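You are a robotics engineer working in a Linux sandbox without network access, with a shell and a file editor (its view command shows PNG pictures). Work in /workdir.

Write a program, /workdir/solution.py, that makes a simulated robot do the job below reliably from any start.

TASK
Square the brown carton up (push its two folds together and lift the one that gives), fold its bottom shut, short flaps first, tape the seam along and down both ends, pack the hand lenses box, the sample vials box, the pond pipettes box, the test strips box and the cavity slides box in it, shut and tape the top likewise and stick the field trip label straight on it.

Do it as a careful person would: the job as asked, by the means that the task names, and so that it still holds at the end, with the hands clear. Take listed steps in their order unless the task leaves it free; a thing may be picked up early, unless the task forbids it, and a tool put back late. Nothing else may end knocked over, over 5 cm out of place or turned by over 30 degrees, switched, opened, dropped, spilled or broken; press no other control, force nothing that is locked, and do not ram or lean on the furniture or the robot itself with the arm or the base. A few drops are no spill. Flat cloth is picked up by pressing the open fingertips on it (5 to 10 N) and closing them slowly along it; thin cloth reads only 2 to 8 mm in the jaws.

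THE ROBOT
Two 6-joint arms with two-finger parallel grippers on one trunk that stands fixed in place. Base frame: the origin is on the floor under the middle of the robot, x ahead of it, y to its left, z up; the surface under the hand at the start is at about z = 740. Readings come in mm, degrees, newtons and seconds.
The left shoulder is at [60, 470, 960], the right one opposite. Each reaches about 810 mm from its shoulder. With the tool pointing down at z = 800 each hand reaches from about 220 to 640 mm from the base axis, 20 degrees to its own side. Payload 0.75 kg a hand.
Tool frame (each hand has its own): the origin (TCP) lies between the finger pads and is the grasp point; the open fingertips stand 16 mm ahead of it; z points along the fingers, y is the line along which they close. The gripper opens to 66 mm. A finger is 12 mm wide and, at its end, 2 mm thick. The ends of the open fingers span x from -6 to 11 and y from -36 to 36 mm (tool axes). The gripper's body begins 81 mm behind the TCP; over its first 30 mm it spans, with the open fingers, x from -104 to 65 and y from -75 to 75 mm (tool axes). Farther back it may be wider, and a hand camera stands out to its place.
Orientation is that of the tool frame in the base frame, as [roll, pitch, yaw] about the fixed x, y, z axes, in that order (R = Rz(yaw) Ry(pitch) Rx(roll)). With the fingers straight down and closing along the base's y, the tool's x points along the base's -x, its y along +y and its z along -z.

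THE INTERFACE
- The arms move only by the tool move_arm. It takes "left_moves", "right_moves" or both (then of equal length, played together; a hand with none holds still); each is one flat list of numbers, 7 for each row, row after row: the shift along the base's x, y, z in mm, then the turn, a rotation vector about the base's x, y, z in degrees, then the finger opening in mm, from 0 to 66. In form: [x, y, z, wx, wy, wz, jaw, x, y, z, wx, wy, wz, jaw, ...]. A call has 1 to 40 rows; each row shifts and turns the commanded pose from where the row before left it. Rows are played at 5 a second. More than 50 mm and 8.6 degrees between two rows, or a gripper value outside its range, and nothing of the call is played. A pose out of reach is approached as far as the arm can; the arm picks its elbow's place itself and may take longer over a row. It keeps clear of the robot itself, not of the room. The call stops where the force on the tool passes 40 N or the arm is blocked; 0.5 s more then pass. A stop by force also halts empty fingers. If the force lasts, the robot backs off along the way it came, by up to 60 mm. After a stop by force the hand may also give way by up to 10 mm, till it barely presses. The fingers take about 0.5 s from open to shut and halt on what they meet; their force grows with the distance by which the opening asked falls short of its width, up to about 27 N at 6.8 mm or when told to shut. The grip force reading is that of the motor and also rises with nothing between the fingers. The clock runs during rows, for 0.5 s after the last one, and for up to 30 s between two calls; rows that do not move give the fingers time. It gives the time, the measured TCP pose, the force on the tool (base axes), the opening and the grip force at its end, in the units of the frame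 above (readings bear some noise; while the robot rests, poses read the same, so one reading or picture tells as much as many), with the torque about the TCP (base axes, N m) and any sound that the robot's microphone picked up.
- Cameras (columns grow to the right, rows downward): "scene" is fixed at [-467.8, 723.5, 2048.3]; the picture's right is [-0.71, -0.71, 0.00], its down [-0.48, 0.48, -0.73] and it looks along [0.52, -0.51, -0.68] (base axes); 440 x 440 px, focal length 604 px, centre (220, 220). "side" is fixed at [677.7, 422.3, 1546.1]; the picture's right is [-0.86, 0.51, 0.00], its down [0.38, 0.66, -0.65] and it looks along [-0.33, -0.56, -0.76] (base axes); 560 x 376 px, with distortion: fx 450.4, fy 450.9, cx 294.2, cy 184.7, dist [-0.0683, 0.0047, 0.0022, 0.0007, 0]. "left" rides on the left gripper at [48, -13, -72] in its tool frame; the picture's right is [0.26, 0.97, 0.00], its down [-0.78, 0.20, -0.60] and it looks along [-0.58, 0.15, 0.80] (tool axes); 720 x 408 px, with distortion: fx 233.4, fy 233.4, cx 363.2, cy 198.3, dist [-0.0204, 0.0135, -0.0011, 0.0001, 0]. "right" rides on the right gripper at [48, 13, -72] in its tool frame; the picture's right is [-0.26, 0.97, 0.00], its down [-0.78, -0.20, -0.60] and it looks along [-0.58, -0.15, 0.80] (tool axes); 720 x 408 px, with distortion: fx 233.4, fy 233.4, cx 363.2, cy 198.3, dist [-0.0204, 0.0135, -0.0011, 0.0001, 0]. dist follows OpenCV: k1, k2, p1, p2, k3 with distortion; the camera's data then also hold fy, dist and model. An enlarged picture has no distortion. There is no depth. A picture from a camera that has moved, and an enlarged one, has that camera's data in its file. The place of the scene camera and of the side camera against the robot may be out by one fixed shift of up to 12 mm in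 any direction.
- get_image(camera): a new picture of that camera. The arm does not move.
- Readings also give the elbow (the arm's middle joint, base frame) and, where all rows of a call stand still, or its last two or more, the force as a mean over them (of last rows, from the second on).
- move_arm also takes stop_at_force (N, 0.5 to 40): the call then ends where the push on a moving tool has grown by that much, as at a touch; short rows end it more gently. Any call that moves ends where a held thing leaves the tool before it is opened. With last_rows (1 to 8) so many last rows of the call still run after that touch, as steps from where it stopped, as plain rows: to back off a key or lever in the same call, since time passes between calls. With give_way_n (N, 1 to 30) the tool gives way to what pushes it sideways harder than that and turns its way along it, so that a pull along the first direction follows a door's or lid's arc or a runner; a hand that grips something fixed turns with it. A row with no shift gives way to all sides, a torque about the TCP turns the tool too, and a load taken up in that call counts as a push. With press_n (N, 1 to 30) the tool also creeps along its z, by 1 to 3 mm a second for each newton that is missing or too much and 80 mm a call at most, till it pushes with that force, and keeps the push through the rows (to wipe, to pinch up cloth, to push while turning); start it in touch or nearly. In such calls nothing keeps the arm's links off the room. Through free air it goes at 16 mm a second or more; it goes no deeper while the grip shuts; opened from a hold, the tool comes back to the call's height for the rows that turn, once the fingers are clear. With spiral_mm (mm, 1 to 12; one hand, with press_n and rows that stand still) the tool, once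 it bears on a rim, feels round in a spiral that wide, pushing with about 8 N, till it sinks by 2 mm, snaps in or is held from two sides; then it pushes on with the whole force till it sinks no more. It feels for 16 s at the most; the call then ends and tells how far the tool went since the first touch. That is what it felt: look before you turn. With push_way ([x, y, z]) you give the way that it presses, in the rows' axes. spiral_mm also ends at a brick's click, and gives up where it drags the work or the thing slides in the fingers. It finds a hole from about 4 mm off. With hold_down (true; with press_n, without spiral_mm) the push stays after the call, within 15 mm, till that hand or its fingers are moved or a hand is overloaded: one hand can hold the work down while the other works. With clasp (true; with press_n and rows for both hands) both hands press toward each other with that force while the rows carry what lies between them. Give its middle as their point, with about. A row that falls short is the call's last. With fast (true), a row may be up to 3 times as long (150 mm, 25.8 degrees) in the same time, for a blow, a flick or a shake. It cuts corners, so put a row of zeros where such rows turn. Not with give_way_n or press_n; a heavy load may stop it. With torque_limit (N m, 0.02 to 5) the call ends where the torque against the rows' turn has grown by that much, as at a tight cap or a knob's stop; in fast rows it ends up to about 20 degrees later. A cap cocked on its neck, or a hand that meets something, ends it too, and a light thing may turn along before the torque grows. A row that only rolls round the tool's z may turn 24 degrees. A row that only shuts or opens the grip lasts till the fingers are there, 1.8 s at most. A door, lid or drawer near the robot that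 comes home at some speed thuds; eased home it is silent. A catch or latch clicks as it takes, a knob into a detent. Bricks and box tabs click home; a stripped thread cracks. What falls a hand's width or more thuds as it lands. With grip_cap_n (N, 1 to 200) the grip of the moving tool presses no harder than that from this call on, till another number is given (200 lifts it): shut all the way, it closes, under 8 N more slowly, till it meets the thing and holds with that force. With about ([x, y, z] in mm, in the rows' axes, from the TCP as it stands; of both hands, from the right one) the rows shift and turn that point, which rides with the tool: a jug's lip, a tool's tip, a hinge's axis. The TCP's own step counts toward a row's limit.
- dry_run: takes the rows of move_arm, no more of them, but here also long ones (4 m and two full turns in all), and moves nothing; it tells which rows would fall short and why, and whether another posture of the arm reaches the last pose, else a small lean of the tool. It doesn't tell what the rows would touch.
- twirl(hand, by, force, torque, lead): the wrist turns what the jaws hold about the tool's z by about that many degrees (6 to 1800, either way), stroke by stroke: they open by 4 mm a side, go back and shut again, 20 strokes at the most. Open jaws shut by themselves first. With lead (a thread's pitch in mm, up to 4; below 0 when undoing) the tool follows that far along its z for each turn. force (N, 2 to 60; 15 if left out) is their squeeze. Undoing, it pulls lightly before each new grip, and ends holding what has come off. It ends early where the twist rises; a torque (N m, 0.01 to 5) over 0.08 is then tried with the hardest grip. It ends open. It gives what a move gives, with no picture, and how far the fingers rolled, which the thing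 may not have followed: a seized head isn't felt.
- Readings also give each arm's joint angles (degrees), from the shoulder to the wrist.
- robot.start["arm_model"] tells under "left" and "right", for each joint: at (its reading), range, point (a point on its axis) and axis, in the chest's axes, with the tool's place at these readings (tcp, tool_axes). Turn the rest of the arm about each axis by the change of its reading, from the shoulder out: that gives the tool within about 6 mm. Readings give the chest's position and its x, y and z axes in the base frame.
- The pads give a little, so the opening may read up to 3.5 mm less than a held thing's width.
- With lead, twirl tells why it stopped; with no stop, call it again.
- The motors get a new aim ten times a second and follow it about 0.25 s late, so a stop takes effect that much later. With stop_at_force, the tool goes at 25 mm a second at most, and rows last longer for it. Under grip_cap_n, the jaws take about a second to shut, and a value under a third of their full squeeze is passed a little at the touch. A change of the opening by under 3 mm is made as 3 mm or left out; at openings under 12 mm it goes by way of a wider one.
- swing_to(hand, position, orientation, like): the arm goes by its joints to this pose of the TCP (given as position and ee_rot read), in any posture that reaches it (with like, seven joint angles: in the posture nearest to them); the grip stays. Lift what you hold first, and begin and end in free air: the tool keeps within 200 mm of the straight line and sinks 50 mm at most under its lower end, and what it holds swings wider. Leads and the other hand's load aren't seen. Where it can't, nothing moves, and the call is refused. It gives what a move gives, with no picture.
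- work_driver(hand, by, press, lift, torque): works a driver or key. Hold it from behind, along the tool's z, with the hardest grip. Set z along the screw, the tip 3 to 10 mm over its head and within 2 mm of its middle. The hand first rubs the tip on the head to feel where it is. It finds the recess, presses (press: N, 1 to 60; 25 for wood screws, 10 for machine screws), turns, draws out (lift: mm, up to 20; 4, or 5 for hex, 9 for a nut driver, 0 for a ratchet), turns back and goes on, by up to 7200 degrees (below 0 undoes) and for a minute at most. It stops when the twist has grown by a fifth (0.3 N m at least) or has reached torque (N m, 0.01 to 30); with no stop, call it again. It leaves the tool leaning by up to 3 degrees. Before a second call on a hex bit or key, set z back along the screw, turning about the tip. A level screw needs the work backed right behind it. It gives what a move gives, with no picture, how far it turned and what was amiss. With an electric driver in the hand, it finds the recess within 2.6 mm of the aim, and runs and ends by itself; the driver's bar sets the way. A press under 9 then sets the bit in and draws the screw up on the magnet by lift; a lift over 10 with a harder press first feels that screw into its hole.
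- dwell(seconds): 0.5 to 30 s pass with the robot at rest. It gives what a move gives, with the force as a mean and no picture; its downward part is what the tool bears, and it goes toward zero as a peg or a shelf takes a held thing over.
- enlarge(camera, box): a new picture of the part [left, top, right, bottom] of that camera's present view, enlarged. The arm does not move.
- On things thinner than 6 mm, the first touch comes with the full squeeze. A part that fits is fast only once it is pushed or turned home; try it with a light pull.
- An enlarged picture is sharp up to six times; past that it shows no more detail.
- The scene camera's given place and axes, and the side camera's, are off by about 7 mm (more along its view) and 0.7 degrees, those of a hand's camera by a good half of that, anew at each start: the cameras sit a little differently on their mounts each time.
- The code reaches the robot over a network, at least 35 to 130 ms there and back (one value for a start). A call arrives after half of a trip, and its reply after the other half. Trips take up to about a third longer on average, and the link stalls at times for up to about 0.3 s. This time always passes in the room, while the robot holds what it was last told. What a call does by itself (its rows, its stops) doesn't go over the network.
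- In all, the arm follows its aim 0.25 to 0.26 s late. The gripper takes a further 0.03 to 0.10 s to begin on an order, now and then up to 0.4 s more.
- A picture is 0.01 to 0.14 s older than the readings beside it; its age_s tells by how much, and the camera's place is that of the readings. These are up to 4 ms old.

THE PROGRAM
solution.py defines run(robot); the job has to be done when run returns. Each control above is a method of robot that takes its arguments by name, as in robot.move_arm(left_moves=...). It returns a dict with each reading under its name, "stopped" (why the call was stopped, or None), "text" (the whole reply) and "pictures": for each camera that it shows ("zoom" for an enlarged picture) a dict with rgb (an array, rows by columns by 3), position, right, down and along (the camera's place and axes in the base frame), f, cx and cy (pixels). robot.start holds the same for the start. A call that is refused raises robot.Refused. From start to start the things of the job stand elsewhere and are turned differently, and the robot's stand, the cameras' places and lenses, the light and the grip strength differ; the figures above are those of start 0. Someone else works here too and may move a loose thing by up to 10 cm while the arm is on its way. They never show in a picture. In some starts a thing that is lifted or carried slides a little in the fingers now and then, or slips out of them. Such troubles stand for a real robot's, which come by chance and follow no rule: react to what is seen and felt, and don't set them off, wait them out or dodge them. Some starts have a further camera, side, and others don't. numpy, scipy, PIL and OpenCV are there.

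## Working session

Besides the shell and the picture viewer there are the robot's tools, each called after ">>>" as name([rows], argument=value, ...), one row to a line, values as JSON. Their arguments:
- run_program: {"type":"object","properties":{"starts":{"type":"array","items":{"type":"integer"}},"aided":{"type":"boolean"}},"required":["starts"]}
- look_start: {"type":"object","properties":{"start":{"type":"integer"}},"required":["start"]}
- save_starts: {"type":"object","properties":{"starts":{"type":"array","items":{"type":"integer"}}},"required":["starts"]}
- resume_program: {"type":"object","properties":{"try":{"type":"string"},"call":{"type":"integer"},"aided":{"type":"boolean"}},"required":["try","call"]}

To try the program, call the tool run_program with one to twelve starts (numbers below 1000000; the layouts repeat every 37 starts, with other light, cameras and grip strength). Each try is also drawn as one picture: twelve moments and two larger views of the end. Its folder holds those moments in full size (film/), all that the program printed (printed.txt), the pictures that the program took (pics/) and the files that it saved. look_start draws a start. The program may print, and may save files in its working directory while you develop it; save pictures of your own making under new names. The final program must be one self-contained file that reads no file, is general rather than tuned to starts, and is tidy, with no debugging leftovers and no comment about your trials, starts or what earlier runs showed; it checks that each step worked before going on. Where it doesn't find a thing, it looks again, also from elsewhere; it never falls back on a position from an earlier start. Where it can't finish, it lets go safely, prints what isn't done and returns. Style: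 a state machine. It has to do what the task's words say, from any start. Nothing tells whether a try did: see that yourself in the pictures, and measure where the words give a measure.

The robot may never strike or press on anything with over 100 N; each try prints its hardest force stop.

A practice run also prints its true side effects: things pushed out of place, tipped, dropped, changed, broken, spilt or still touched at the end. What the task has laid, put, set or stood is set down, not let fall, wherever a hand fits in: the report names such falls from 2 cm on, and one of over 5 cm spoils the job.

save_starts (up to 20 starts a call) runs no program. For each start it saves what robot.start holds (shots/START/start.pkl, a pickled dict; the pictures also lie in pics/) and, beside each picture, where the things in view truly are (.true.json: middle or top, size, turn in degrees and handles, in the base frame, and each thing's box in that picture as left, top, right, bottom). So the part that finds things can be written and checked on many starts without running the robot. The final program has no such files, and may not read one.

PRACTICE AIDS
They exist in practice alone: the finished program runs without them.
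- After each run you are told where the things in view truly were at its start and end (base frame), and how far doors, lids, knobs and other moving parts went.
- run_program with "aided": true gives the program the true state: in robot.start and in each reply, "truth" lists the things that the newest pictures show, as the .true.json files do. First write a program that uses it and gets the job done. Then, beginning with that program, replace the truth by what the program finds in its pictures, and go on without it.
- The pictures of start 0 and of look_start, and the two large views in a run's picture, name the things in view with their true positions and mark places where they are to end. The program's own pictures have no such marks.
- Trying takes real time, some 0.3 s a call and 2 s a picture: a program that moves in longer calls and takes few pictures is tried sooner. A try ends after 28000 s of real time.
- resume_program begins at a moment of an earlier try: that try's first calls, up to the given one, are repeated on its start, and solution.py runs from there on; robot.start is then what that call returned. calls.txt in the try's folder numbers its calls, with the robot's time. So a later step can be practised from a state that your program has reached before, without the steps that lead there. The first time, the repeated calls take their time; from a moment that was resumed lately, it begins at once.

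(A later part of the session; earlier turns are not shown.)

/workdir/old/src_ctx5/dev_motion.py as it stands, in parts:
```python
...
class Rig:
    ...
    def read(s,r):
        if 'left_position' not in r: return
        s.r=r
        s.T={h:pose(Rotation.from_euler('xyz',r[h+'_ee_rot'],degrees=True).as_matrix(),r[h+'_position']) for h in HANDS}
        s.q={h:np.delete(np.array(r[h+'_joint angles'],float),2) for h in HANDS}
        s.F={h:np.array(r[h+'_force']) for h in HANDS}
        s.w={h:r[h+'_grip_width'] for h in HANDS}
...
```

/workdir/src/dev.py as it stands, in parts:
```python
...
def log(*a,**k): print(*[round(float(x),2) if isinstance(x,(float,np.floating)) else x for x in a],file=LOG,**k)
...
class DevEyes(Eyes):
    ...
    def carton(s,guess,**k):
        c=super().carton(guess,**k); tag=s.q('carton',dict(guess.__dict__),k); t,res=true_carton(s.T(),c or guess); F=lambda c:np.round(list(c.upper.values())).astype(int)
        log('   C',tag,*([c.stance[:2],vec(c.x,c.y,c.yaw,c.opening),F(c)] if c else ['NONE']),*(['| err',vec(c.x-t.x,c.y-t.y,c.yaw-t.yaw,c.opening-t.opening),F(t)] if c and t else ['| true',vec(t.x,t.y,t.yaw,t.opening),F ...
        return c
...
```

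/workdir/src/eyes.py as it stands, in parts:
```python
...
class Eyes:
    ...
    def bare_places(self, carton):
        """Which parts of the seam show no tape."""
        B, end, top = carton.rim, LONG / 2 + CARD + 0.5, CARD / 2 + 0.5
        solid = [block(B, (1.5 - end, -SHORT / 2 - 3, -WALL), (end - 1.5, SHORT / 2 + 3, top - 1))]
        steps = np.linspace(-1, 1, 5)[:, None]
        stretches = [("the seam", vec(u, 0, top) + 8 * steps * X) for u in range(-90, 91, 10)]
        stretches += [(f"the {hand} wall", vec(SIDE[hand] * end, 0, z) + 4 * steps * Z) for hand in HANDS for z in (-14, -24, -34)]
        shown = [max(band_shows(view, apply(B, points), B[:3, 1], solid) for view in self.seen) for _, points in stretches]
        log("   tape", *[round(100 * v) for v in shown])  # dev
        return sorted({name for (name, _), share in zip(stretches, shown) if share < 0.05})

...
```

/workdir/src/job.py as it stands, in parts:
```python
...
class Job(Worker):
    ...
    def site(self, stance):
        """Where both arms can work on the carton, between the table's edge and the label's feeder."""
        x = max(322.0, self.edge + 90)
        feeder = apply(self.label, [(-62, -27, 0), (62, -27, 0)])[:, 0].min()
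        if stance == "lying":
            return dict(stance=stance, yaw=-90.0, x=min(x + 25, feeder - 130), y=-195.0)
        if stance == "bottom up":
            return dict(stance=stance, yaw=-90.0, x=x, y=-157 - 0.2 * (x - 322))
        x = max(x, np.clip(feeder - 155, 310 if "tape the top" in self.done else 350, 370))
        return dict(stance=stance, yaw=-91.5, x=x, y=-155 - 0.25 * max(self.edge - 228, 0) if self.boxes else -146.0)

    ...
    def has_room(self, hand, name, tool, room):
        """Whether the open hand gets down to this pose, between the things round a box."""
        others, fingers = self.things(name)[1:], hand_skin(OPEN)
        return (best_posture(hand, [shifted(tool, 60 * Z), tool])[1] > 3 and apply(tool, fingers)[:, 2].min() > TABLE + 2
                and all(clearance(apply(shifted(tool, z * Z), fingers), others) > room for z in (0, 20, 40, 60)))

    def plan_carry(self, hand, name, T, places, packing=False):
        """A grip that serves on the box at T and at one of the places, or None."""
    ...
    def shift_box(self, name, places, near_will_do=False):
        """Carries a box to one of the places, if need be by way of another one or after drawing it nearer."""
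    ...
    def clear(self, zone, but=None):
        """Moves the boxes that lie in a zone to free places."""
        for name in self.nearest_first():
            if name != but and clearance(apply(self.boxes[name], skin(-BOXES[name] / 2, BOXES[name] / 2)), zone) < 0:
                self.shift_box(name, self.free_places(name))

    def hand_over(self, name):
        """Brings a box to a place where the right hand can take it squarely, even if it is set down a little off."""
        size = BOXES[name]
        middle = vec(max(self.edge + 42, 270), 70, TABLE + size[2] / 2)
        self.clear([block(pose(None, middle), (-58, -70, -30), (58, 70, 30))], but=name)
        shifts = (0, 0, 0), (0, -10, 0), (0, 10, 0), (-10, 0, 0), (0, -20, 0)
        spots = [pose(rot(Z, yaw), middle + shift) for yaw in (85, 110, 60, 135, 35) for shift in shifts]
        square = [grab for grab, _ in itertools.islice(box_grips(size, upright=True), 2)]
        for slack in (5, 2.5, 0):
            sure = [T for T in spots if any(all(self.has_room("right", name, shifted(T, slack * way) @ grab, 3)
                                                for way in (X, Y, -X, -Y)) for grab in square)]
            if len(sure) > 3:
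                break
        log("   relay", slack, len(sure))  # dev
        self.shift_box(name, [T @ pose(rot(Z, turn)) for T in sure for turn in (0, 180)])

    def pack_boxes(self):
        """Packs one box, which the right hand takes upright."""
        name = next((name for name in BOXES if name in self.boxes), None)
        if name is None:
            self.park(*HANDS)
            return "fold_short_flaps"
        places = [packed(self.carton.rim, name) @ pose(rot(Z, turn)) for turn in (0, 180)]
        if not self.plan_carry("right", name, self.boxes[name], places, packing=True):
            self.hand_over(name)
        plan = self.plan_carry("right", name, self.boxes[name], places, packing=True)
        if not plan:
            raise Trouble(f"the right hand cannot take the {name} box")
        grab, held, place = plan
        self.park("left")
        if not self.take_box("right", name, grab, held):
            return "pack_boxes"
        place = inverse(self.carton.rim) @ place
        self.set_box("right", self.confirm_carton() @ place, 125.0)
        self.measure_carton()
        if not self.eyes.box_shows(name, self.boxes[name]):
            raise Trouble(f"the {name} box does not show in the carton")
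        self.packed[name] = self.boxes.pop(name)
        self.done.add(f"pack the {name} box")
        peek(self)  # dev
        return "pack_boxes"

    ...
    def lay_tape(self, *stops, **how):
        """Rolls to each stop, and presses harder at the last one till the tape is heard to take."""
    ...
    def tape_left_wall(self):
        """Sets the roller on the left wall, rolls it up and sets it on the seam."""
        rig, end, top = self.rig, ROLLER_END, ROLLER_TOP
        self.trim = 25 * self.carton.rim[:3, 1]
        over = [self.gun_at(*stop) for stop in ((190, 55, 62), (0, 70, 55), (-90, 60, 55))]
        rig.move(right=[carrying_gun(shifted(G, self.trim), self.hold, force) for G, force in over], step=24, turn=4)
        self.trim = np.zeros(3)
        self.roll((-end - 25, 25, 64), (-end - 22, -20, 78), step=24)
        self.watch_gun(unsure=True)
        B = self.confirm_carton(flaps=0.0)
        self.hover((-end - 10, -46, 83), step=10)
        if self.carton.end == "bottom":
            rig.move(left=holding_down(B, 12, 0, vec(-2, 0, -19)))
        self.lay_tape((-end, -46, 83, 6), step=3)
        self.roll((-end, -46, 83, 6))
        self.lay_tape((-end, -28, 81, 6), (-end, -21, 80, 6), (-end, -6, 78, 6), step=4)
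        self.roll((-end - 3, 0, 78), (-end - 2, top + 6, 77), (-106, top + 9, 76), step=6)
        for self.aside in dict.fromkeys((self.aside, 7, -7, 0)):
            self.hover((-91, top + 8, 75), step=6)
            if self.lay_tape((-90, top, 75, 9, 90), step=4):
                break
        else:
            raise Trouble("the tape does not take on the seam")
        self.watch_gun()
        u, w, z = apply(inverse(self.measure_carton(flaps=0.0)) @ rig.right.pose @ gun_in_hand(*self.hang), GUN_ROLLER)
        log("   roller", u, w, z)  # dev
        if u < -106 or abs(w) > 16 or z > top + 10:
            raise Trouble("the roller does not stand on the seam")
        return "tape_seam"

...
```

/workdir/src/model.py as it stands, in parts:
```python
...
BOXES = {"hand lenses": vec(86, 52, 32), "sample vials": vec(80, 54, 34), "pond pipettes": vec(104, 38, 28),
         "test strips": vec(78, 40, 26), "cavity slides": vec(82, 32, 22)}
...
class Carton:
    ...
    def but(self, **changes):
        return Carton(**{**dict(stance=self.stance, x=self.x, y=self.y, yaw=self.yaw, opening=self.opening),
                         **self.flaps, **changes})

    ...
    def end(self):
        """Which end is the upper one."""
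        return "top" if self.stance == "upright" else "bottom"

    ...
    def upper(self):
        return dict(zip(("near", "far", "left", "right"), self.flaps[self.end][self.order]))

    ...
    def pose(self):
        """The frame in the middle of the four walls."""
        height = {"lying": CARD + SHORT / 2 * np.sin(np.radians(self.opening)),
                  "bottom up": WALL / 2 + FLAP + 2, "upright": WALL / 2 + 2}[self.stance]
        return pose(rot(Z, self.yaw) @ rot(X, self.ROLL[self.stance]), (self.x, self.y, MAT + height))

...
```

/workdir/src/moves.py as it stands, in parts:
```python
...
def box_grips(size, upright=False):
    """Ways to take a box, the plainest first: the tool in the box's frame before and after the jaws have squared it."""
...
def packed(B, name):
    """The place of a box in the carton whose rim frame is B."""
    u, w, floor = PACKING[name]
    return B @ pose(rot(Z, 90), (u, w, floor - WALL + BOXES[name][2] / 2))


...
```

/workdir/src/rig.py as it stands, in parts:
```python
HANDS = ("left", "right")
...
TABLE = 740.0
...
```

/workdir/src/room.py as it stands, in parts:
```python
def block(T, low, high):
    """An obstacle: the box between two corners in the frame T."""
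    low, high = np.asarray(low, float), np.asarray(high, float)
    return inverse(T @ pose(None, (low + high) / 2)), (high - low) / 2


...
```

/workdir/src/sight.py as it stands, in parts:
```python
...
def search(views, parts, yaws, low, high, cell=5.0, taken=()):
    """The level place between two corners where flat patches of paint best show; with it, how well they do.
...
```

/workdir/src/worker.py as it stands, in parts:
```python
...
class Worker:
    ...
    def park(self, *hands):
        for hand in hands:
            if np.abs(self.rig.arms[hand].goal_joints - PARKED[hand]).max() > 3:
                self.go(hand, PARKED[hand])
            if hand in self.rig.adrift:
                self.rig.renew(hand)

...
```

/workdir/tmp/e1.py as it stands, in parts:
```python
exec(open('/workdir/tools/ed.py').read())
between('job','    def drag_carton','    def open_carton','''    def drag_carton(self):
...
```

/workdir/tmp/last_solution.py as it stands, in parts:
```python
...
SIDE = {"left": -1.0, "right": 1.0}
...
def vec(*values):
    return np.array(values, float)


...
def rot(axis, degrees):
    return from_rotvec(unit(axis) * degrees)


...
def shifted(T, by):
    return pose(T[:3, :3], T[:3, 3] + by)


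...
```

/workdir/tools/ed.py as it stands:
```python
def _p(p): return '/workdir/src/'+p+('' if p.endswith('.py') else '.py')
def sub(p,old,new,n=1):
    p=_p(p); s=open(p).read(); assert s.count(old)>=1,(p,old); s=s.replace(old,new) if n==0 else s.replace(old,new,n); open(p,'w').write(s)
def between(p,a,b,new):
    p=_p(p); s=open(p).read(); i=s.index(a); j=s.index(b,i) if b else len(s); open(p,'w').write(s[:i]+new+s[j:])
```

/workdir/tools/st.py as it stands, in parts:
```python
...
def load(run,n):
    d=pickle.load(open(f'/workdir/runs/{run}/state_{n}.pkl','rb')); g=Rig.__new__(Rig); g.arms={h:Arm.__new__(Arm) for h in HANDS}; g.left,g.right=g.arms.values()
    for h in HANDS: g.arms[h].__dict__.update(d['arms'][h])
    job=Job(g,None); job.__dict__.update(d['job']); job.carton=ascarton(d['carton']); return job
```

```bash
cd /workdir; cp -r src old/src_ctx17a; cat > tmp/e.py <<'EOF'
exec(open('/workdir/tools/ed.py').read())
sub('eyes','''vec(SIDE[hand] * end, 0, z) + 4 * steps * Z) for hand in HANDS for z in (-14, -24, -34)]''','''vec(SIDE[hand] * end, 0, z) + 2 * steps * Z) for hand in HANDS for z in range(-12, -37, -4)]''')
sub('job','''        self.lay_tape((-end, -28, 81, 6), (-end, -21, 80, 6), (-end, -6, 78, 6), step=4)
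''','''        self.lay_tape((-end, -28, 81, 6), step=4)
        self.lay_tape((-end, -21, 80, 6), (-end, -6, 78, 6), step=4)
''')
EOF
python3 tmp/e.py; cat tools/req.py; cat tools/wall.py; python3 tools/wall.py '144_*' '141_*'
```

```text
# replay saved vision queries: req.py 'RUNGLOB' KINDS [a-b]   (import for queries())
import sys; exec(open('/workdir/tools/lib.py').read())
def log(*a,**k):
    if not QUIET: print(*[round(float(x),2) if isinstance(x,(float,np.floating)) else x for x in a])
QUIET=False
class Stub: pass
def queries(pat,kinds=None,lo=0,hi=10**6):
    for run in sorted(glob.glob('/workdir/runs/'+pat)):
        st=sorted(glob.glob(run+'/state_*.pkl'),key=lambda f:int(f.split('_')[-1][:-4]))
        if not st: continue
        d=pickle.load(open(st[-1],'rb')); cache={}
        if 'eyes' not in d: continue
        def view(n):
            if n not in cache:
                if len(cache)>40: cache.clear()
                v=asview(pickle.load(open(f'{run}/pics/v{n:04d}.pkl','rb'))); cache[n]=v
                if v.hand: v.correct(d['arms'][v.hand]['offsets'],d['arms'][v.hand]['mount']); v.cast=d['eyes']['casts'].get(v.hand,v.cast)
            return cache[n]
        for f in sorted(glob.glob(run+'/pics/q*.pkl'),key=lambda f:[int(x) for x in os.path.basename(f)[1:-4].split('_')]):
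            n=int(os.path.basename(f)[1:5]); kind,a,ns,T=pickle.load(open(f,'rb'))
            if (kinds and kind not in kinds) or not lo<=n<=hi: continue
            e=DevEyes.__new__(DevEyes); e.rig=Stub(); e.rig.n=n; e.rig.truth=e.rig.fresh=T; e.seen=[view(k) for k in ns]; e.casts,e.fixes=d['eyes']['casts'],d['eyes']['fixes']
            e.q=lambda kind,*a,e=e:f'#{e.rig.n} '+''.join(v.cam[:2] if not v.hand else v.cam[0].upper() for v in e.seen[-6:])+f' {e.last.hits} {e.last.share:.2f} d{e.last.doubts[:3].max():.1f}'
            e.glance=lambda *a,**k:None; e.look=lambda *a,e=e,**k:e.seen[0]; arm=Stub(); e.rig.right=arm; e.rig.arms={h:arm for h in HANDS}; arm.pose=a[-1] if len(a) else None
            yield os.path.basename(run),n,kind,a,e
def redo(kind,a,e):
    if kind=='carton': return e.carton(ascarton(a[0]),**a[1])
    if kind=='box': return e.box(*a)
    if kind in('gun','label'): return e.level_thing(kind,*a)
    if kind=='hang': return e.gun_in_hand(*a[:2])
    if kind=='held': return e.box_in_hand(*a[:3])
    if kind=='lheld': return e.label_in_hand(*a[:2])
    if kind=='lat': return e.label_at(*a)
    if kind=='tape': e.last=Stub(); e.q=lambda *a:''; return e.bare_places(ascarton(a[0]))
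if __name__=='__main__' and sys.argv[0].endswith('req.py'):
    r=[int(x) for x in sys.argv[3].split('-')] if len(sys.argv)>3 else [0,10**6]; last=None
    for run,n,kind,a,e in queries(sys.argv[1],sys.argv[2].split(','),r[0],r[-1]):
        if run!=last: print('##',run); last=run
        redo(kind,a,e)
# wall.py GLOB: sounds at each stop of the left wall
import sys,glob,re
for f in sorted(sum((glob.glob(f'/workdir/runs/{g}/log.txt') for g in sys.argv[1:]),[])):
    L=open(f).read().split('\n'); i=0
    while i<len(L):
        if L[i].startswith('== tape_left_wall'):
            out=[]; snd=''; hang=''; i+=1
            while i<len(L) and not L[i].startswith('=='):
                l=L[i]
                if 'heard=' in l: snd=''.join(w[0].upper() for w in l.split('heard=')[1].split(', '))
                if l.strip().startswith('hang') and not hang: hang=re.sub(r'\s+',' ',l.split('[')[1].split(']')[0]) if '[' in l else 'none'
                m=re.match(r'\s+miss \[(.*?)\] \[.*?\] (\d) (-?\d+) (-?\d+)',l)
                if m:
                    a=[float(x) for x in m[1].split()]
                    if m[3]=='-121': out.append(f"{int(m[4])-a[2]:.0f}{'+'*int(m[2])}{snd}")
                    if m[3]=='-121' and m[4]=='-6': u=a[0]
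                    if m[3]=='-90': out.append('top'+snd)
                    snd=''
                i+=1
            t=next((l.split()[-6:-3] for l in L[i:] if l.startswith('   tape ')),'')
            print(f.split('/')[-2][4:].replace('start',''),f.split('/')[-2][:3],' '.join(out),'| u',u,'|',hang,'|',*t)
        else: i+=1
106 141 -47 -47+ -46++R -46++ -31++R -6++R topR | u -3.0 | 18.9 1.7 1.2 7.9 5.4 | 19 19 20
106 141 -47R -47 -30SR -7 topR | u -2.7 | 26.3 0.2 0.5 6.5 3.7 | 21 23 31
107 141 -44 -45+R -48+ -26+R -9+R topR | u -4.7 | 17.8 -0.7 2.6 13.2 1.2 | 20 20 20
107 141 -47R -47 -32 -6 -6+R topR | u -5.4 | 18.1 -0.5 2.8 12.4 2.1 | 20 19 18
108 141 -45 -49+R -44+ -28+R -4+ topR | u -3.5 | 17.3 -0.3 1.7 10.4 2.  | 17 18 17
108 141 -47R -47 -30 -6SR topR | u -3.4 | 25. -0.5 0.8 7.7 1.8 | 33 33 30
110 141 -47 -47+ -47++ -44+++R -44+++ -34+++R -6+++R topR | u -2.5 | 21.7 0. -0.2 7.8 -1.5 | 50 48 47
110 141 -48 -48+R -47+ -30+SR -5+R topR | u -3.5 | 22.9 0.2 2.2 9.2 -2.6 | 33 33 35
75 141 -47 -47+ -45++R -45++ -32++R -6++R topR | u -2.6 | 18.3 -0.6 3.2 8. 0.3 | 24 24 25
75 141 -48R -46 -30 -7SR topR | u -2.2 | 19.3 -0.7 3.4 9.3 0.2 | 30 35 43
78 141 -47 -47+ -46++ -46+++ -48+++ -26+++R -10+++R topR | u -3.0 | 18.7 -0.7 1.4 8.3 1.3 | 18 20 20
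78 141 -47 -47+R -46+ -33+ -7+SR topR | u -4.1 | 18.9 -0.8 1.1 7.9 2.  | 16 3 15
78 141 -47+R -50+ -30+RSR -6+R topR | u -5.1 | 19.5 -1. 1.1 11.2 1.8 | 25 21 18
80 144 -47 -46+ -46++ -46+++ -46+++ -34+++R -22+++ -7+++R topR | u -1.1 | 20.8 -0.4 1.7 5.8 4.2 | 21 20 19
80 144 -46R -46 -33SR -22 -6R topR | u -2.2 | 24.9 -0.7 1.7 7.3 4.2 | 22 23 25
84 144 -46R -46 -33R -17 -7R topR | u -1.2 | 19.8 -1. 2.9 10.5 -3.9 | 18 16 14
84 144 -45R -46 -32SR -22 -7 topSR | u -5.5 | 20.1 -1.2 1.9 16.8 -2.8 | 1 1 8
84 144 -49+R -46+SR -32+SRSR -23+ -6+R topR | u -5.1 | 19.3 -1. 2.9 10.3 -3.4 | 20 18 16
86 144 -48R -48 -34R -18 -7 topR | u -2.7 | 26.4 0. 2.2 7.8 2.4 | 20 20 20
86 144 -47RSR -47 -32SR -23 -5R topR | u -2.8 | 18.1 -0.2 2.4 8.9 4.4 | 20 20 20
89 144 -47 -47+ -46++R -46++ -31++R -22++ -8++R topR | u -1.6 | 20. -0.6 2.9 7.8 1.3 | 18 17 17
89 144 -48 -48+R -46+ -33+SR -21+ -6+R topR | u -2.6 | 20.4 -0.5 4. 8.2 1.7 | 16 14 15
91 144 -47 -48+ -47++ -45+++R -45+++ -30+++R -22+++ -6+++R topR | u -2.2 | 18.6 -3.4 0. 10.1 0.9 | 21 20 20
91 144 -47R -47 -30 -22 -6SR topR | u -1.1 | 26.9 -0.6 -0.4 7.9 1.8 | 38 9 17
92 144 -47R -46 -29R -23 -8 topR | u 0.8 | 26.4 -0.6 3.2 4.8 3.4 | 19 19 21
92 144 -50R -48 -32SR -23 -6R topR | u -2.1 | 22.4 -1. 2.7 8.1 2.8 | 22 22 21
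```

```bash
cd /workdir; ls runs | sed 's/_.*//' | sort -n | uniq | tr '\n' ' '; python3 tools/req.py '1[34]*' tape 2>&1 | awk '/^##/{r=$2} /tape /{m=999; for(i=2;i<=NF;i++) if($i+0==$i && $i<m) m=$i; if(m<14) print r, m, $0}' | cut -c1-200
```

```text
003 004 005 006 007 008 009 010 011 012 013 014 015 016 017 018 019 020 021 022 023 024 025 026 027 028 029 030 031 032 033 034 035 036 037 038 039 040 041 042 043 044 045 046 047 048 049 050 051 052 053 054 055 056 057 058 059 060 061 062 063 064 065 066 067 068 069 070 071 072 073 074 075 076 077 078 079 080 081 082 083 084 085 086 087 088 089 090 091 092 093 094 095 096 097 098 099 100 101 102 103 104 105 106 107 108 109 110 111 112 113 114 115 116 117 118 119 120 121 122 123 124 125 126 127 128 129 130 131 132 133 134 135 136 137 138 139 140 141 142 144 134_start19 12    tape 54 59 60 61 60 60 60 62 64 64 65 66 67 72 76 76 76 76 16 12 13 13 13 13 13 14 53 53 54 55 55 54 54
139_start60 13    tape 81 82 80 79 77 77 77 76 75 75 73 74 75 75 76 77 69 69 62 16 16 14 13 13 13 13 56 56 57 59 62 64 65
141_start107 13    tape 35 37 50 54 57 57 57 55 67 76 76 76 77 77 14 13 14 16 51 20 20 20 20 20 20 19 44 49 50 51 53 54 54
141_start78 1    tape 78 78 76 74 73 72 71 71 71 71 72 72 72 71 71 71 71 71 72 22 12 3 3 1 13 19 64 65 63 62 61 63 66
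144_start84 1    tape 80 77 78 77 76 76 75 73 44 47 50 53 56 59 61 58 52 54 56 1 1 2 1 1 2 13 72 71 71 72 74 75 74
144_start91 3    tape 53 52 52 52 52 52 53 55 57 59 61 63 65 66 66 56 32 37 47 40 33 28 6 3 6 30 40 43 46 50 54 61 64
```

```bash
cd /workdir; cat src/worker.py; grep -n "def box_grips" -A32 src/moves.py; grep -n "def packed" -A14 src/*.py
```

```text
OTHER = dict(zip(HANDS, HANDS[::-1]))
FEEDER = (-62, -27, -80), (62, 96, 1)
ROUND_FEEDER = [((-68, -36, -80), (68, 96, 6)), ((-36, -55, -4), (36, 0, 4))]


class Worker:
    """Knows where the things are, looks for them, and moves the arms among them."""

    def __init__(self, rig, eyes):
        self.rig, self.eyes = rig, eyes
        self.carton, self.boxes, self.gun, self.label, self.edge = None, {}, None, None, None
        self.load, self.exits, self.busy = {}, {}, set()

    def box_blocks(self, *left_out):
        return [block(T, -BOXES[name] / 2, BOXES[name] / 2) for name, T in self.boxes.items() if name not in left_out]

    def things(self, *left_out):
        """The fixed and the loose things as obstacles."""
        blocks = FIXTURES + self.box_blocks(*left_out)
        if self.carton and "carton" not in left_out:
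            blocks += self.carton.blocks()
            if self.carton.end == "top" and self.boxes:
                blocks += self.carton.folded(left=SPLAYED).blocks()
        if self.gun is not None and "gun" not in left_out:
            blocks += [block(self.gun, *part) for part in GUN_PARTS]
        if self.label is not None:
            blocks.append(block(self.label, *FEEDER))
            if "label" not in left_out:
                blocks += [block(self.label, *part) for part in ROUND_FEEDER]
        return blocks

    def go(self, hand, joints, jaw=None, without=()):
        arm, other = self.rig.arms[hand], self.rig.arms[OTHER[hand]]
        blocks = self.things(*without) + arm_blocks(other.hand, other.joints, other.width)
        on_tool = np.vstack([hand_skin(max(arm.width, jaw or 0)), self.load.get(hand, np.zeros((0, 3)))])
        way = find_way(hand, arm.goal_joints, joints, on_tool, blocks)
        arm.jaw = arm.jaw if jaw is None else float(jaw)
        self.rig.sweep({hand: way})

    def begin(self, hand, poses, jaw=None, without=()):
        """Brings a hand through free air to the first of these poses, in a posture that serves for all of them."""
        joints, spare = best_posture(hand, poses)
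        if spare < -2:
            raise Trouble(f"the {hand} arm cannot reach {poses[0][:3, 3].round()}")
        self.go(hand, joints, jaw, without)

    def park(self, *hands):
        for hand in hands:
            if np.abs(self.rig.arms[hand].goal_joints - PARKED[hand]).max() > 3:
                self.go(hand, PARKED[hand])
            if hand in self.rig.adrift:
                self.rig.renew(hand)

    def look_out(self, hand, T):
        """Brings a hand to a pose that keeps well clear of everything, if it does."""
        joints, spare = best_posture(hand, [T])
        other = self.rig.arms[OTHER[hand]]
        blocks = self.things() + arm_blocks(other.hand, other.joints, other.width)
        if spare < 3 or clearance(arm_skin(hand, joints, hand_skin(OPEN)), blocks) < 40:
            return False
        with contextlib.suppress(Trouble):
            self.go(hand, joints, OPEN)
            return True
        return False

    def find(self, name, finder, point, size, fresh=True):
        """What a finder makes of pictures from here or, failing that, from elsewhere."""
        if fresh:
            self.eyes.glance(point, size)
        found = finder()
        nearer = sorted(set(HANDS) - self.busy, key=lambda hand: np.linalg.norm(point - SHOULDER[hand]))
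        outlooks = [(hand, T, point) for pair in zip(*(lookouts(hand, point) for hand in nearer)) for hand, T in zip(nearer, pair)]
        outlooks += [(hand, T, at) for hand in nearer for y in (150, 480) for at in [vec(420, SIDE[hand] * y, TABLE)]
                     for T in itertools.islice(lookouts(hand, at), 0, None, 3)]
        for hand, T, at in outlooks:
            if found is None and self.look_out(hand, T):
                log("   lookout", name, hand)  # dev
                self.eyes.glance(at, size + 300, keep=True)
                found = finder()
        if found is None:
            raise Trouble(f"the {name} is not to be seen")
        return found

    def find_carton(self, *guesses, size=480, **doubts):
        def finder():
            return next(filter(None, (self.eyes.carton(guess, **doubts) for guess in guesses)), None)

        self.carton = guesses[0]
        self.carton = self.find("carton", finder, self.carton.pose[:3, 3], size)

    def measure_carton(self, guess=None, **doubts):
        """Measures the carton as well as can be while the hands stay where they are; gives its rim frame."""
        guess = guess or self.carton
        self.eyes.glance(guess.pose[:3, 3], 480)
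        found = self.eyes.carton(guess, doubt=5.0, **doubts)
        if not (found or self.eyes.carton(guess, share=0.3, doubt=20.0, **doubts)):
            raise Trouble("the carton does not show where it should")
        self.carton = found or guess
        return self.carton.rim

    def confirm_carton(self, **doubts):
        """Looks again before the hands touch the carton; gives its rim frame."""
        distance, turn = gap(self.carton.rim, self.measure_carton(**doubts))
        if distance > 14 or turn > 6:
            raise Trouble("the carton is not where it was")
        return self.carton.rim

    def find_box(self, name, fresh=True):
        guess = self.boxes.get(name)
        hiding = self.carton.blocks() + self.box_blocks(name)
        point = vec(400, 150, TABLE) if guess is None else guess[:3, 3]
        self.boxes[name] = self.find(name + " box", lambda: self.eyes.box(name, guess, hiding), point, 260, fresh)

    def find_level(self, kind, guess, fresh=True):
        point = np.append(np.mean(ANYWHERE[kind], axis=0), TABLE) if guess is None else guess[:3, 3]
        return self.find(kind, lambda: self.eyes.level_thing(kind, guess), point, {"gun": 400, "label": 200}[kind], fresh)

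    def leave(self, hand):
        """Takes a hand out of the work by the way that was noted when it went in: jaw openings, each with its poses."""
        for jaw, poses in self.exits.pop(hand, ()):
            if jaw != self.rig.arms[hand].jaw:
                self.rig.grip(hand, jaw)
            self.rig.move(**{hand: poses}, step=10)

    def draw_back(self, hand):
        """Opens a hand a little and takes it away from the work: back along its fingers, unless they lie flat, and up."""
        arm = self.rig.arms[hand]
        with contextlib.suppress(Trouble):
            self.leave(hand)
        if arm.jaw < 10 and arm.width > 1:
            with contextlib.suppress(Trouble):
                self.rig.grip(hand, min(arm.width + 14, OPEN), grip_cap_n=FULL_GRIP_N)
        flat = arm.width < 1 and arm.pose[2, 2] > -0.55
        for shift in (40 * Z if flat else 10 * Z - 50 * arm.pose[:3, 2], 70 * Z):
            if clearance(apply(arm.pose, hand_skin(arm.width)), self.things()) < 40:
                with contextlib.suppress(Trouble):
                    self.rig.move(**{hand: [arm.pose, shifted(arm.pose, shift)]}, step=12)
140:def box_grips(size, upright=False):
141-    """Ways to take a box, the plainest first: the tool in the box's frame before and after the jaws have squared it."""
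142-    def tool(twist, tip, lean, turn):
143-        axes = rot(Z, twist) @ rot(Y, lean) @ rot(X, tip) @ frame(-Z, x=X) @ rot(Z, turn)
144-        return placed(axes, FINGERTIP, (0, 0, size[2] / 2 - 14))
145-
146-    twists, tips, leans = (np.union1d(a, np.negative(a)) for a in ((0, 12, 24, 32, 38), (0, 7, 14), (0, 15, 30, 42, 50)))
147-    ways = itertools.product(twists, tips, leans, (0, 180))
148-    for twist, tip, lean, turn in sorted(ways, key=lambda w: abs(w[0]) / 6 + abs(w[1]) / 4 + abs(w[2]) / 15):
149-        if upright and (tip or lean or abs(twist) > 24) or size[1] / np.cos(np.radians(twist)) + abs(twist) / 5 > 59:
150-            continue
151-        yield tool(twist, tip, lean, turn), tool(0, 0, lean, turn)
152-
153-
154-def box_pulls(T, size):
155-    """Ways to draw the box at T nearer with the shut left fingers on its top: their poses, and the shift of the box."""
156-    top = apply(T, size[2] / 2 * Z)
157-    for length, swerve, dip in itertools.product((90, 55), (0, 25, -25, 50, -50), (55, 45, 35)):
158-        axes, shift = aimed(bearing("left", top), dip, 90), -length * heading(bearing("left", top) + swerve)
159-        over, first, last = (placed(axes, FINGERTIP, at) for at in (top + 45 * Z, top, top + shift))
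160-        yield [over, first, pushing("left", first, -7 * Z), pushing("left", last, 4 * unit(shift) - 7 * Z),
161-               last, shifted(last, 45 * Z)], shift
162-
163-
164-def packed(B, name):
165-    """The place of a box in the carton whose rim frame is B."""
166-    u, w, floor = PACKING[name]
167-    return B @ pose(rot(Z, 90), (u, w, floor - WALL + BOXES[name][2] / 2))
168-
169-
170-def label_grips():
171-    """Ways to pinch the label's free end, the plainest first: how far that is bent up, and the tool in its frame."""
172-    ways = itertools.product((30, 38, 46, 54, 62), (0, 15, -15, 30, -30, 45, -45), (90, -90))
src/moves.py:164:def packed(B, name):
src/moves.py-165-    """The place of a box in the carton whose rim frame is B."""
src/moves.py-166-    u, w, floor = PACKING[name]
src/moves.py-167-    return B @ pose(rot(Z, 90), (u, w, floor - WALL + BOXES[name][2] / 2))
src/moves.py-168-
src/moves.py-169-
src/moves.py-170-def label_grips():
src/moves.py-171-    """Ways to pinch the label's free end, the plainest first: how far that is bent up, and the tool in its frame."""
src/moves.py-172-    ways = itertools.product((30, 38, 46, 54, 62), (0, 15, -15, 30, -30, 45, -45), (90, -90))
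src/moves.py-173-    for dip, swerve, roll in sorted(ways, key=lambda way: abs(way[0] - 44) / 8 + abs(way[1]) / 12):
src/moves.py-174-        yield dip, placed(aimed(90 + swerve, 0, roll), FINGERTIP, LABEL_PINCH)
src/moves.py-175-
src/moves.py-176-
src/moves.py-177-def label_place(B, hand, w):
src/moves.py-178-    """Where the label is to lie, with its pinched end toward this hand's side; B is the rim frame."""
```

```bash
cd /workdir; sed -i 's/if share < 0.05})/if share < 0.06})/' src/eyes.py; cat tools/st.py; grep -n "==\|relay" runs/144_start86/log.txt | sed -n 18,60p; grep -h relay runs/1[34]*/log.txt | sort | uniq -c
```

```text
# load(RUN,n) -> job with a fake rig in that state (no robot)
exec(open('/workdir/tools/lib.py').read())
class _R: pass
def load(run,n):
    d=pickle.load(open(f'/workdir/runs/{run}/state_{n}.pkl','rb')); g=Rig.__new__(Rig); g.arms={h:Arm.__new__(Arm) for h in HANDS}; g.left,g.right=g.arms.values()
    for h in HANDS: g.arms[h].__dict__.update(d['arms'][h])
    job=Job(g,None); job.__dict__.update(d['job']); job.carton=ascarton(d['carton']); return job
125:== splay_flaps 317 t0
131:== pack_boxes 339 t0
132:   relay 0 0
165:== take_stock 442 t0
175:== splay_flaps 468 t0
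176:== pack_boxes 468 t0
177:   relay 0 0
210:== take_stock 565 t0
220:== splay_flaps 591 t0
221:== pack_boxes 591 t0
222:   relay 0 0
255:== take_stock 690 t0
265:== bring_back 716 t0
268:== take_stock 732 t0
278:== splay_flaps 761 t0
279:== pack_boxes 761 t0
280:   relay 0 4
294:== pack_boxes 801 t0
295:   relay 0 4
309:== pack_boxes 840 t0
310:   relay 0 9
324:== pack_boxes 880 t0
325:   relay 0 8
339:== pack_boxes 921 t0
340:   relay 0 6
354:== pack_boxes 961 t0
355:== fold_short_flaps 962 t1329
361:== fold_near_flap 983 t0
365:== fold_far_flap 994 t0
367:== check_flaps 1008 t1418
370:== fetch_gun 1011 t0
374:== tape_left_wall 1030 t0
396:== tape_seam 1053 t0
410:== tape_right_wall 1062 t1494
427:== put_gun_back 1081 t1526
429:== check_tape 1089 t0
432:== fetch_label 1098 t0
438:== lay_label 1117 t0
444:== press_label 1135 t0
446:== check_label 1157 t1652
452:== tidy_up 1164 t0
      3    relay 0 0
      3    relay 0 10
      2    relay 0 12
      4    relay 0 4
      3    relay 0 5
      4    relay 0 6
      2    relay 0 7
      4    relay 0 8
      3    relay 0 9
      1    relay 2.5 11
     13    relay 2.5 4
      8    relay 2.5 5
      7    relay 2.5 6
      4    relay 2.5 7
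      1    relay 2.5 8
      6    relay 5 4
      3    relay 5 5
      1    relay 5 6
```

```bash
cd /workdir; cat > tmp/r1.py <<'EOF'
exec(open('/workdir/tools/st.py').read())
import time
j=load('144_start86',339)
print(j.edge, j.carton.x, j.carton.y, j.carton.yaw, j.carton.upper, j.site('upright'))
name='hand lenses'; size=BOXES[name]
j.boxes={name:j.boxes[name]}
c0=j.carton
square = [grab for grab, _ in itertools.islice(box_grips(size, upright=True), 2)]
for cy in (-150,-160,-170,-180):
    j.carton=c0.but(y=cy)
    print('carton y',cy)
    for x in (j.edge+25,j.edge+32,j.edge+42):
        row=[]
        for y in range(40,101,10):
            n=''
            for yaw in (35,60,85,110,135):
                T=pose(rot(Z,yaw),vec(x,y,TABLE+size[2]/2))
                n+=str(sum(any(all(j.has_room('right',name,shifted(T,s*w)@g,3) for w in (X,Y,-X,-Y)) for g in square) for s in (0,2.5,5)))
            row.append(n)
        print(round(x),*row)
EOF
time python3 tmp/r1.py; grep -h "^   mat\|edge" runs/144_start86/log.txt | head -3; grep -n "carton" runs/144_start86/log.txt | sed -n 20,50p | cut -c1-200
```

```text
275.59124262314015 361.2805492498527 -149.58554233640922 -89.03289527026469 {'near': np.float64(-36.71788355486939), 'far': np.float64(-51.2516157539469), 'left': np.float64(-24.15665424751687), 'right': np.float64(-38.655569944992266)} {'stance': 'upright', 'yaw': -91.5, 'x': np.float64(370.0), 'y': np.float64(-166.89781065578504)}
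carton y -150
301 00000 00000 00000 00001 00000 00000 00000
308 00000 00000 00000 00000 00000 00000 00000
318 00000 00000 00000 00000 00000 00000 00000
carton y -160
301 00000 00000 01212 00001 00000 00000 00000
308 00000 00000 01212 00000 00000 00000 00000
318 00000 00000 00010 00000 00000 00000 00000
carton y -170
301 00000 01212 13333 30001 00000 00000 00000
308 00000 01212 12233 20000 00000 00000 00000
318 00000 01210 10012 10000 00000 00000 00000
carton y -180
301 01212 13333 33333 30001 00000 00000 00000
308 01212 13333 32233 20000 00000 00000 00000
318 01210 13333 30012 10000 00000 00000 00000
   mat [ 453.6 -205.7   -0.1  740.7] 2630 0.72 [692, 709, 724, 744, 883, 2629, 2629, 2630, 2630]
real	0m4.996s
user	0m5.119s
sys	0m0.052s
```

```bash
cd /workdir; cat > tmp/r2.py <<'EOF'
exec(open('/workdir/tools/st.py').read())
import glob,re
for f in sorted(glob.glob('/workdir/runs/1[2-4]*/log.txt')):
    run=f.split('/')[-2]; L=open(f).read()
    m=re.search(r'== splay_flaps (\d+).*?== pack_boxes (\d+)',L,re.S)
    if not m: continue
    try: a=load(run,m[1]); b=load(run,m[2])
    except Exception as e: continue
    s=a.site('upright')
    rel=re.findall(r'relay (\S+) (\d+)',L)
    m2=re.search(r'== fold_short_flaps (\d+)',L[m.end():])
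    print(run,'edge',round(a.edge),'site',round(s['x']),round(s['y']),'turned',round(a.carton.x-s['x']),round(a.carton.y-s['y']),'splayed',round(b.carton.x-s['x']),round(b.carton.y-s['y']),round(b.carton.yaw,1),'left',round(b.carton.upper['left']),' '.join(x+':'+y for x,y in rel), 'BB' if 'bring_back' in L[m.end():] else '')
EOF
python3 tmp/r2.py
```

```text
134_start14 edge 226 site 370 -155 turned -3 -1 splayed -5 14 -90.9 left -30  
134_start18 edge 222 site 370 -155 turned -6 2 splayed -5 11 -90.9 left -29  
134_start19 edge 179 site 370 -155 turned -8 0 splayed -5 10 -90.9 left -30  
139_start57 edge 170 site 370 -155 turned -6 1 splayed -15 11 -90.3 left -29  
139_start58 edge 172 site 370 -155 turned -7 3 splayed -14 11 -89.4 left -26  
139_start60 edge 165 site 370 -155 turned -5 5 splayed -5 15 -90.5 left -27  
139_start62 edge 281 site 371 -168 turned -9 0 splayed -5 12 -90.8 left -28  
139_start63 edge 177 site 370 -155 turned -7 -1 splayed -10 7 -91.3 left -29  
139_start66 edge 175 site 370 -155 turned -7 -1 splayed -3 8 -92.2 left -28  
140_start62 edge 281 site 371 -168 turned 0 -10 splayed 5 -6 -86.9 left -13 5:4 5:6 
141_start106 edge 176 site 370 -155 turned -6 4 splayed -7 15 -91.5 left -29 2.5:5 2.5:6 0:9 2.5:7 2.5:7 
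141_start107 edge 169 site 370 -155 turned -4 2 splayed -15 12 -88.9 left -28 0:9 2.5:6 2.5:5 2.5:5 2.5:6 
141_start108 edge 179 site 370 -155 turned -7 -2 splayed -7 9 -90.1 left -28 5:4 5:5 5:5 2.5:7 5:4 2.5:11 0:12 0:12 
141_start110 edge 166 site 359 -155 turned -6 2 splayed -22 12 -90.9 left -28 0:4 0:4 0:5 0:5 0:5 
141_start75 edge 221 site 370 -155 turned -4 5 splayed -17 11 -90.6 left -32 2.5:4 2.5:5 2.5:4 2.5:5 2.5:4 
141_start78 edge 171 site 370 -155 turned -7 2 splayed -13 13 -92.1 left -29 2.5:5 5:4 0:10 2.5:7 0:8 
144_start80 edge 170 site 370 -155 turned -7 3 splayed -12 11 -89.6 left -29 2.5:4 2.5:5 2.5:4 0:6 2.5:5 
144_start84 edge 166 site 370 -155 turned -7 3 splayed -10 15 -89.9 left -25 2.5:4 2.5:4 0:6 0:7 0:7 0:6 
144_start86 edge 276 site 370 -167 turned -7 3 splayed -9 17 -89.0 left -24 0:0 0:0 0:0 0:4 0:4 0:9 0:8 0:6 BB
144_start89 edge 221 site 370 -155 turned -7 6 splayed -8 13 -91.0 left -29 5:4 5:5 2.5:4 2.5:4 0:10 
144_start91 edge 168 site 365 -155 turned -4 0 splayed -14 9 -90.7 left -29 2.5:4 2.5:6 2.5:4 2.5:4 2.5:6 2.5:8 
144_start92 edge 223 site 370 -155 turned -6 6 splayed -6 15 -89.8 left -28 2.5:6 2.5:6 5:4 0:10 0:8 2.5:4 0:8 
```

```bash
cd /workdir; cat > tmp/e.py <<'EOF'
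exec(open('/workdir/tools/ed.py').read())
between('job','    def hand_over(self, name):','        plan = self.plan_carry("right", name, self.boxes[name], places, packing=True)\n        if not plan:','''    def relay_places(self, name):
        """Places between the left hand's side and the carton where the right hand can take a box squarely, even if it
        is set down a little off. Other boxes are moved away from there."""
        size = BOXES[name]
        middle = vec(max(self.edge + 42, 270), 70, TABLE + size[2] / 2)
        self.clear([block(pose(None, middle), (-58, -70, -30), (58, 70, 30))], but=name)
        shifts = (0, 0, 0), (0, -10, 0), (0, 10, 0), (-10, 0, 0), (-10, -10, 0), (0, -20, 0), (-10, -20, 0)
        spots = [pose(rot(Z, yaw), middle + shift) for yaw in (85, 110, 60, 135, 35) for shift in shifts]
        square = [grab for grab, _ in itertools.islice(box_grips(size, upright=True), 2)]
        for slack in (5, 2.5, 0):
            sure = [T for T in spots if any(all(self.has_room("right", name, shifted(T, slack * way) @ grab, 3)
                                                for way in (X, Y, -X, -Y)) for grab in square)]
            if len(sure) > 3:
                break
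        log("   relay", slack, len(sure))  # dev
        return [T @ pose(rot(Z, turn)) for T in sure for turn in (0, 180)]

    def pack_boxes(self):
        """Packs one box, which the right hand takes upright; the left hand brings it over if need be."""
        name = next((name for name in BOXES if name in self.boxes), None)
        if name is None:
            self.park(*HANDS)
            return "fold_short_flaps"
        places = [packed(self.carton.rim, name) @ pose(rot(Z, turn)) for turn in (0, 180)]
        if not self.plan_carry("right", name, self.boxes[name], places, packing=True):
            relay = self.relay_places(name)
            if not relay and self.tries["bring_back", len(self.done)] < 3:
                return "bring_back"
            if relay:
                self.shift_box(name, relay)
''')
sub('job','y=-155 - 0.25 * max(self.edge - 228, 0) if self.boxes','y=-158 - 0.3 * max(self.edge - 228, 0) if self.boxes')
EOF
python3 tmp/e.py; tools/la.sh 144_start92 180 240 | cut -c1-220; cat tools/la.sh
```

```text
== open_carton 185 t0
 C #190 LRsc 259 0.92 d0.8 ly [350.1 -192.9 -92.2 2. ] | err [1.3 0.5 -0. 0. ] 
 span 349.09 349.14 12.54 3.13 6.71
202 t273 l p[334.7 -4.6 759.8] e[-7.2 -116.8 -127.9] F[-4. 7. 4.] w0.0 stopped in row 3 (right hand): the force on the tool passed its limit at 40 N 
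!! TROUBLE open_carton 202 a move fell short: stopped in row 3 (right hand): the force on the tool passed its limit at 40 N 
 PEEK 203 Bb=0 Bw=92 Fb=0 Lb=0 Lt=0 Lw=88 Rb=0 Rw=88
== take_stock 203 t0
 C #212 Lsc 76 0.29 d4.7 NONE | true [354.7 -182.6 -91.7 34.6] 
 C #212 Lsc 23 0.14 d2.8 NONE | true [354.7 -182.6 -91.7 34.6] 
 C #212 Lsc 177 0.97 d1.7 NONE | true [354.7 -182.6 -91.7 34.6] 
 C #212 Lsc 76 0.29 d4.7 NONE | true [354.7 -182.6 -91.7 34.6] 
 lookout carton right
 C #216 LscLRsc 174 0.27 d4.2 NONE | true [354.6 -182.5 -91.6 34.6] 
 C #216 LscLRsc 510 0.98 d0.7 ly [354.9 -183.4 -91.6 36. ] | err [0.3 -0.8 0. 1.4] 
 C #221 LRsc 410 0.94 d0.7 ly [355.2 -183.4 -91.6 35.7] | err [0.6 -0.7 0.2 1.1] 
 hand lenses #225 Lsc 46 1.00 d1.5 [285.9 351.1 756. 151.7] | err [-0.9 -0.4 0. 0.4] 
 sample vials #227 Lsc 88 0.93 d0.9 [446.8 350.6 757. 162.6] | err [-1. 0.1 0. 0.3] 
 pond pipette #229 Lsc 38 1.00 d1.1 [397.4 225.7 754. -111.8] | err [-1.1 -0.5 0. -0.1] 
 test strips #230 sc 0 0.00 d20.0 NONE | true [285.4 230.6 753. ] 133.32 0
 lookout test strips box left
 test strips #233 scLsc 44 0.79 d2.2 [284.6 231.1 753. 133.3] | err [-0.8 0.5 0. 0. ] 
 cavity slide #235 Lsc 67 0.94 d1.3 [526.9 204.2 751. 94.9] | err [1.3 1.3 0. -0.4] 
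== clear_site 235 t0
== drag_carton 236 t307
 drag [(np.True_, 8)]
 C #239 Rsc 237 0.98 d0.9 ly [354.6 -182.5 -91.4 36. ] | err [-0.3 0.1 0.3 1.4] 
 C #245 Rsc 235 0.98 d0.9 ly [355. -178.2 -91.1 7.4] | err [0.3 0.3 -0.1 0.9] 
 drag [(np.True_, 21)]
 C #249 LRsc 277 0.98 d0.7 ly [354.9 -178.5 -91.2 7.4] | err [-0.1 -0. -0.2 0.9] 
 C #255 Rsc 233 0.97 d0.9 ly [351.4 -191.4 -90.4 6.5] | err [0.7 0.2 -0.1 0.8] 
#!/bin/bash
# la.sh RUN [a b]: whole compact log
awk -v a=${2:-0} -v b=${3:-99999} '/^==/{n=$3} n>=a && n<=b' /workdir/runs/$1/log.txt | sed 's/np.float64//g; s/  */ /g; s/\[ /[/g; s/(the readings are.*//; s/ \[0 0 0 0\]//g; s/LRscsi//' | cut -c1-${W:-150}
```

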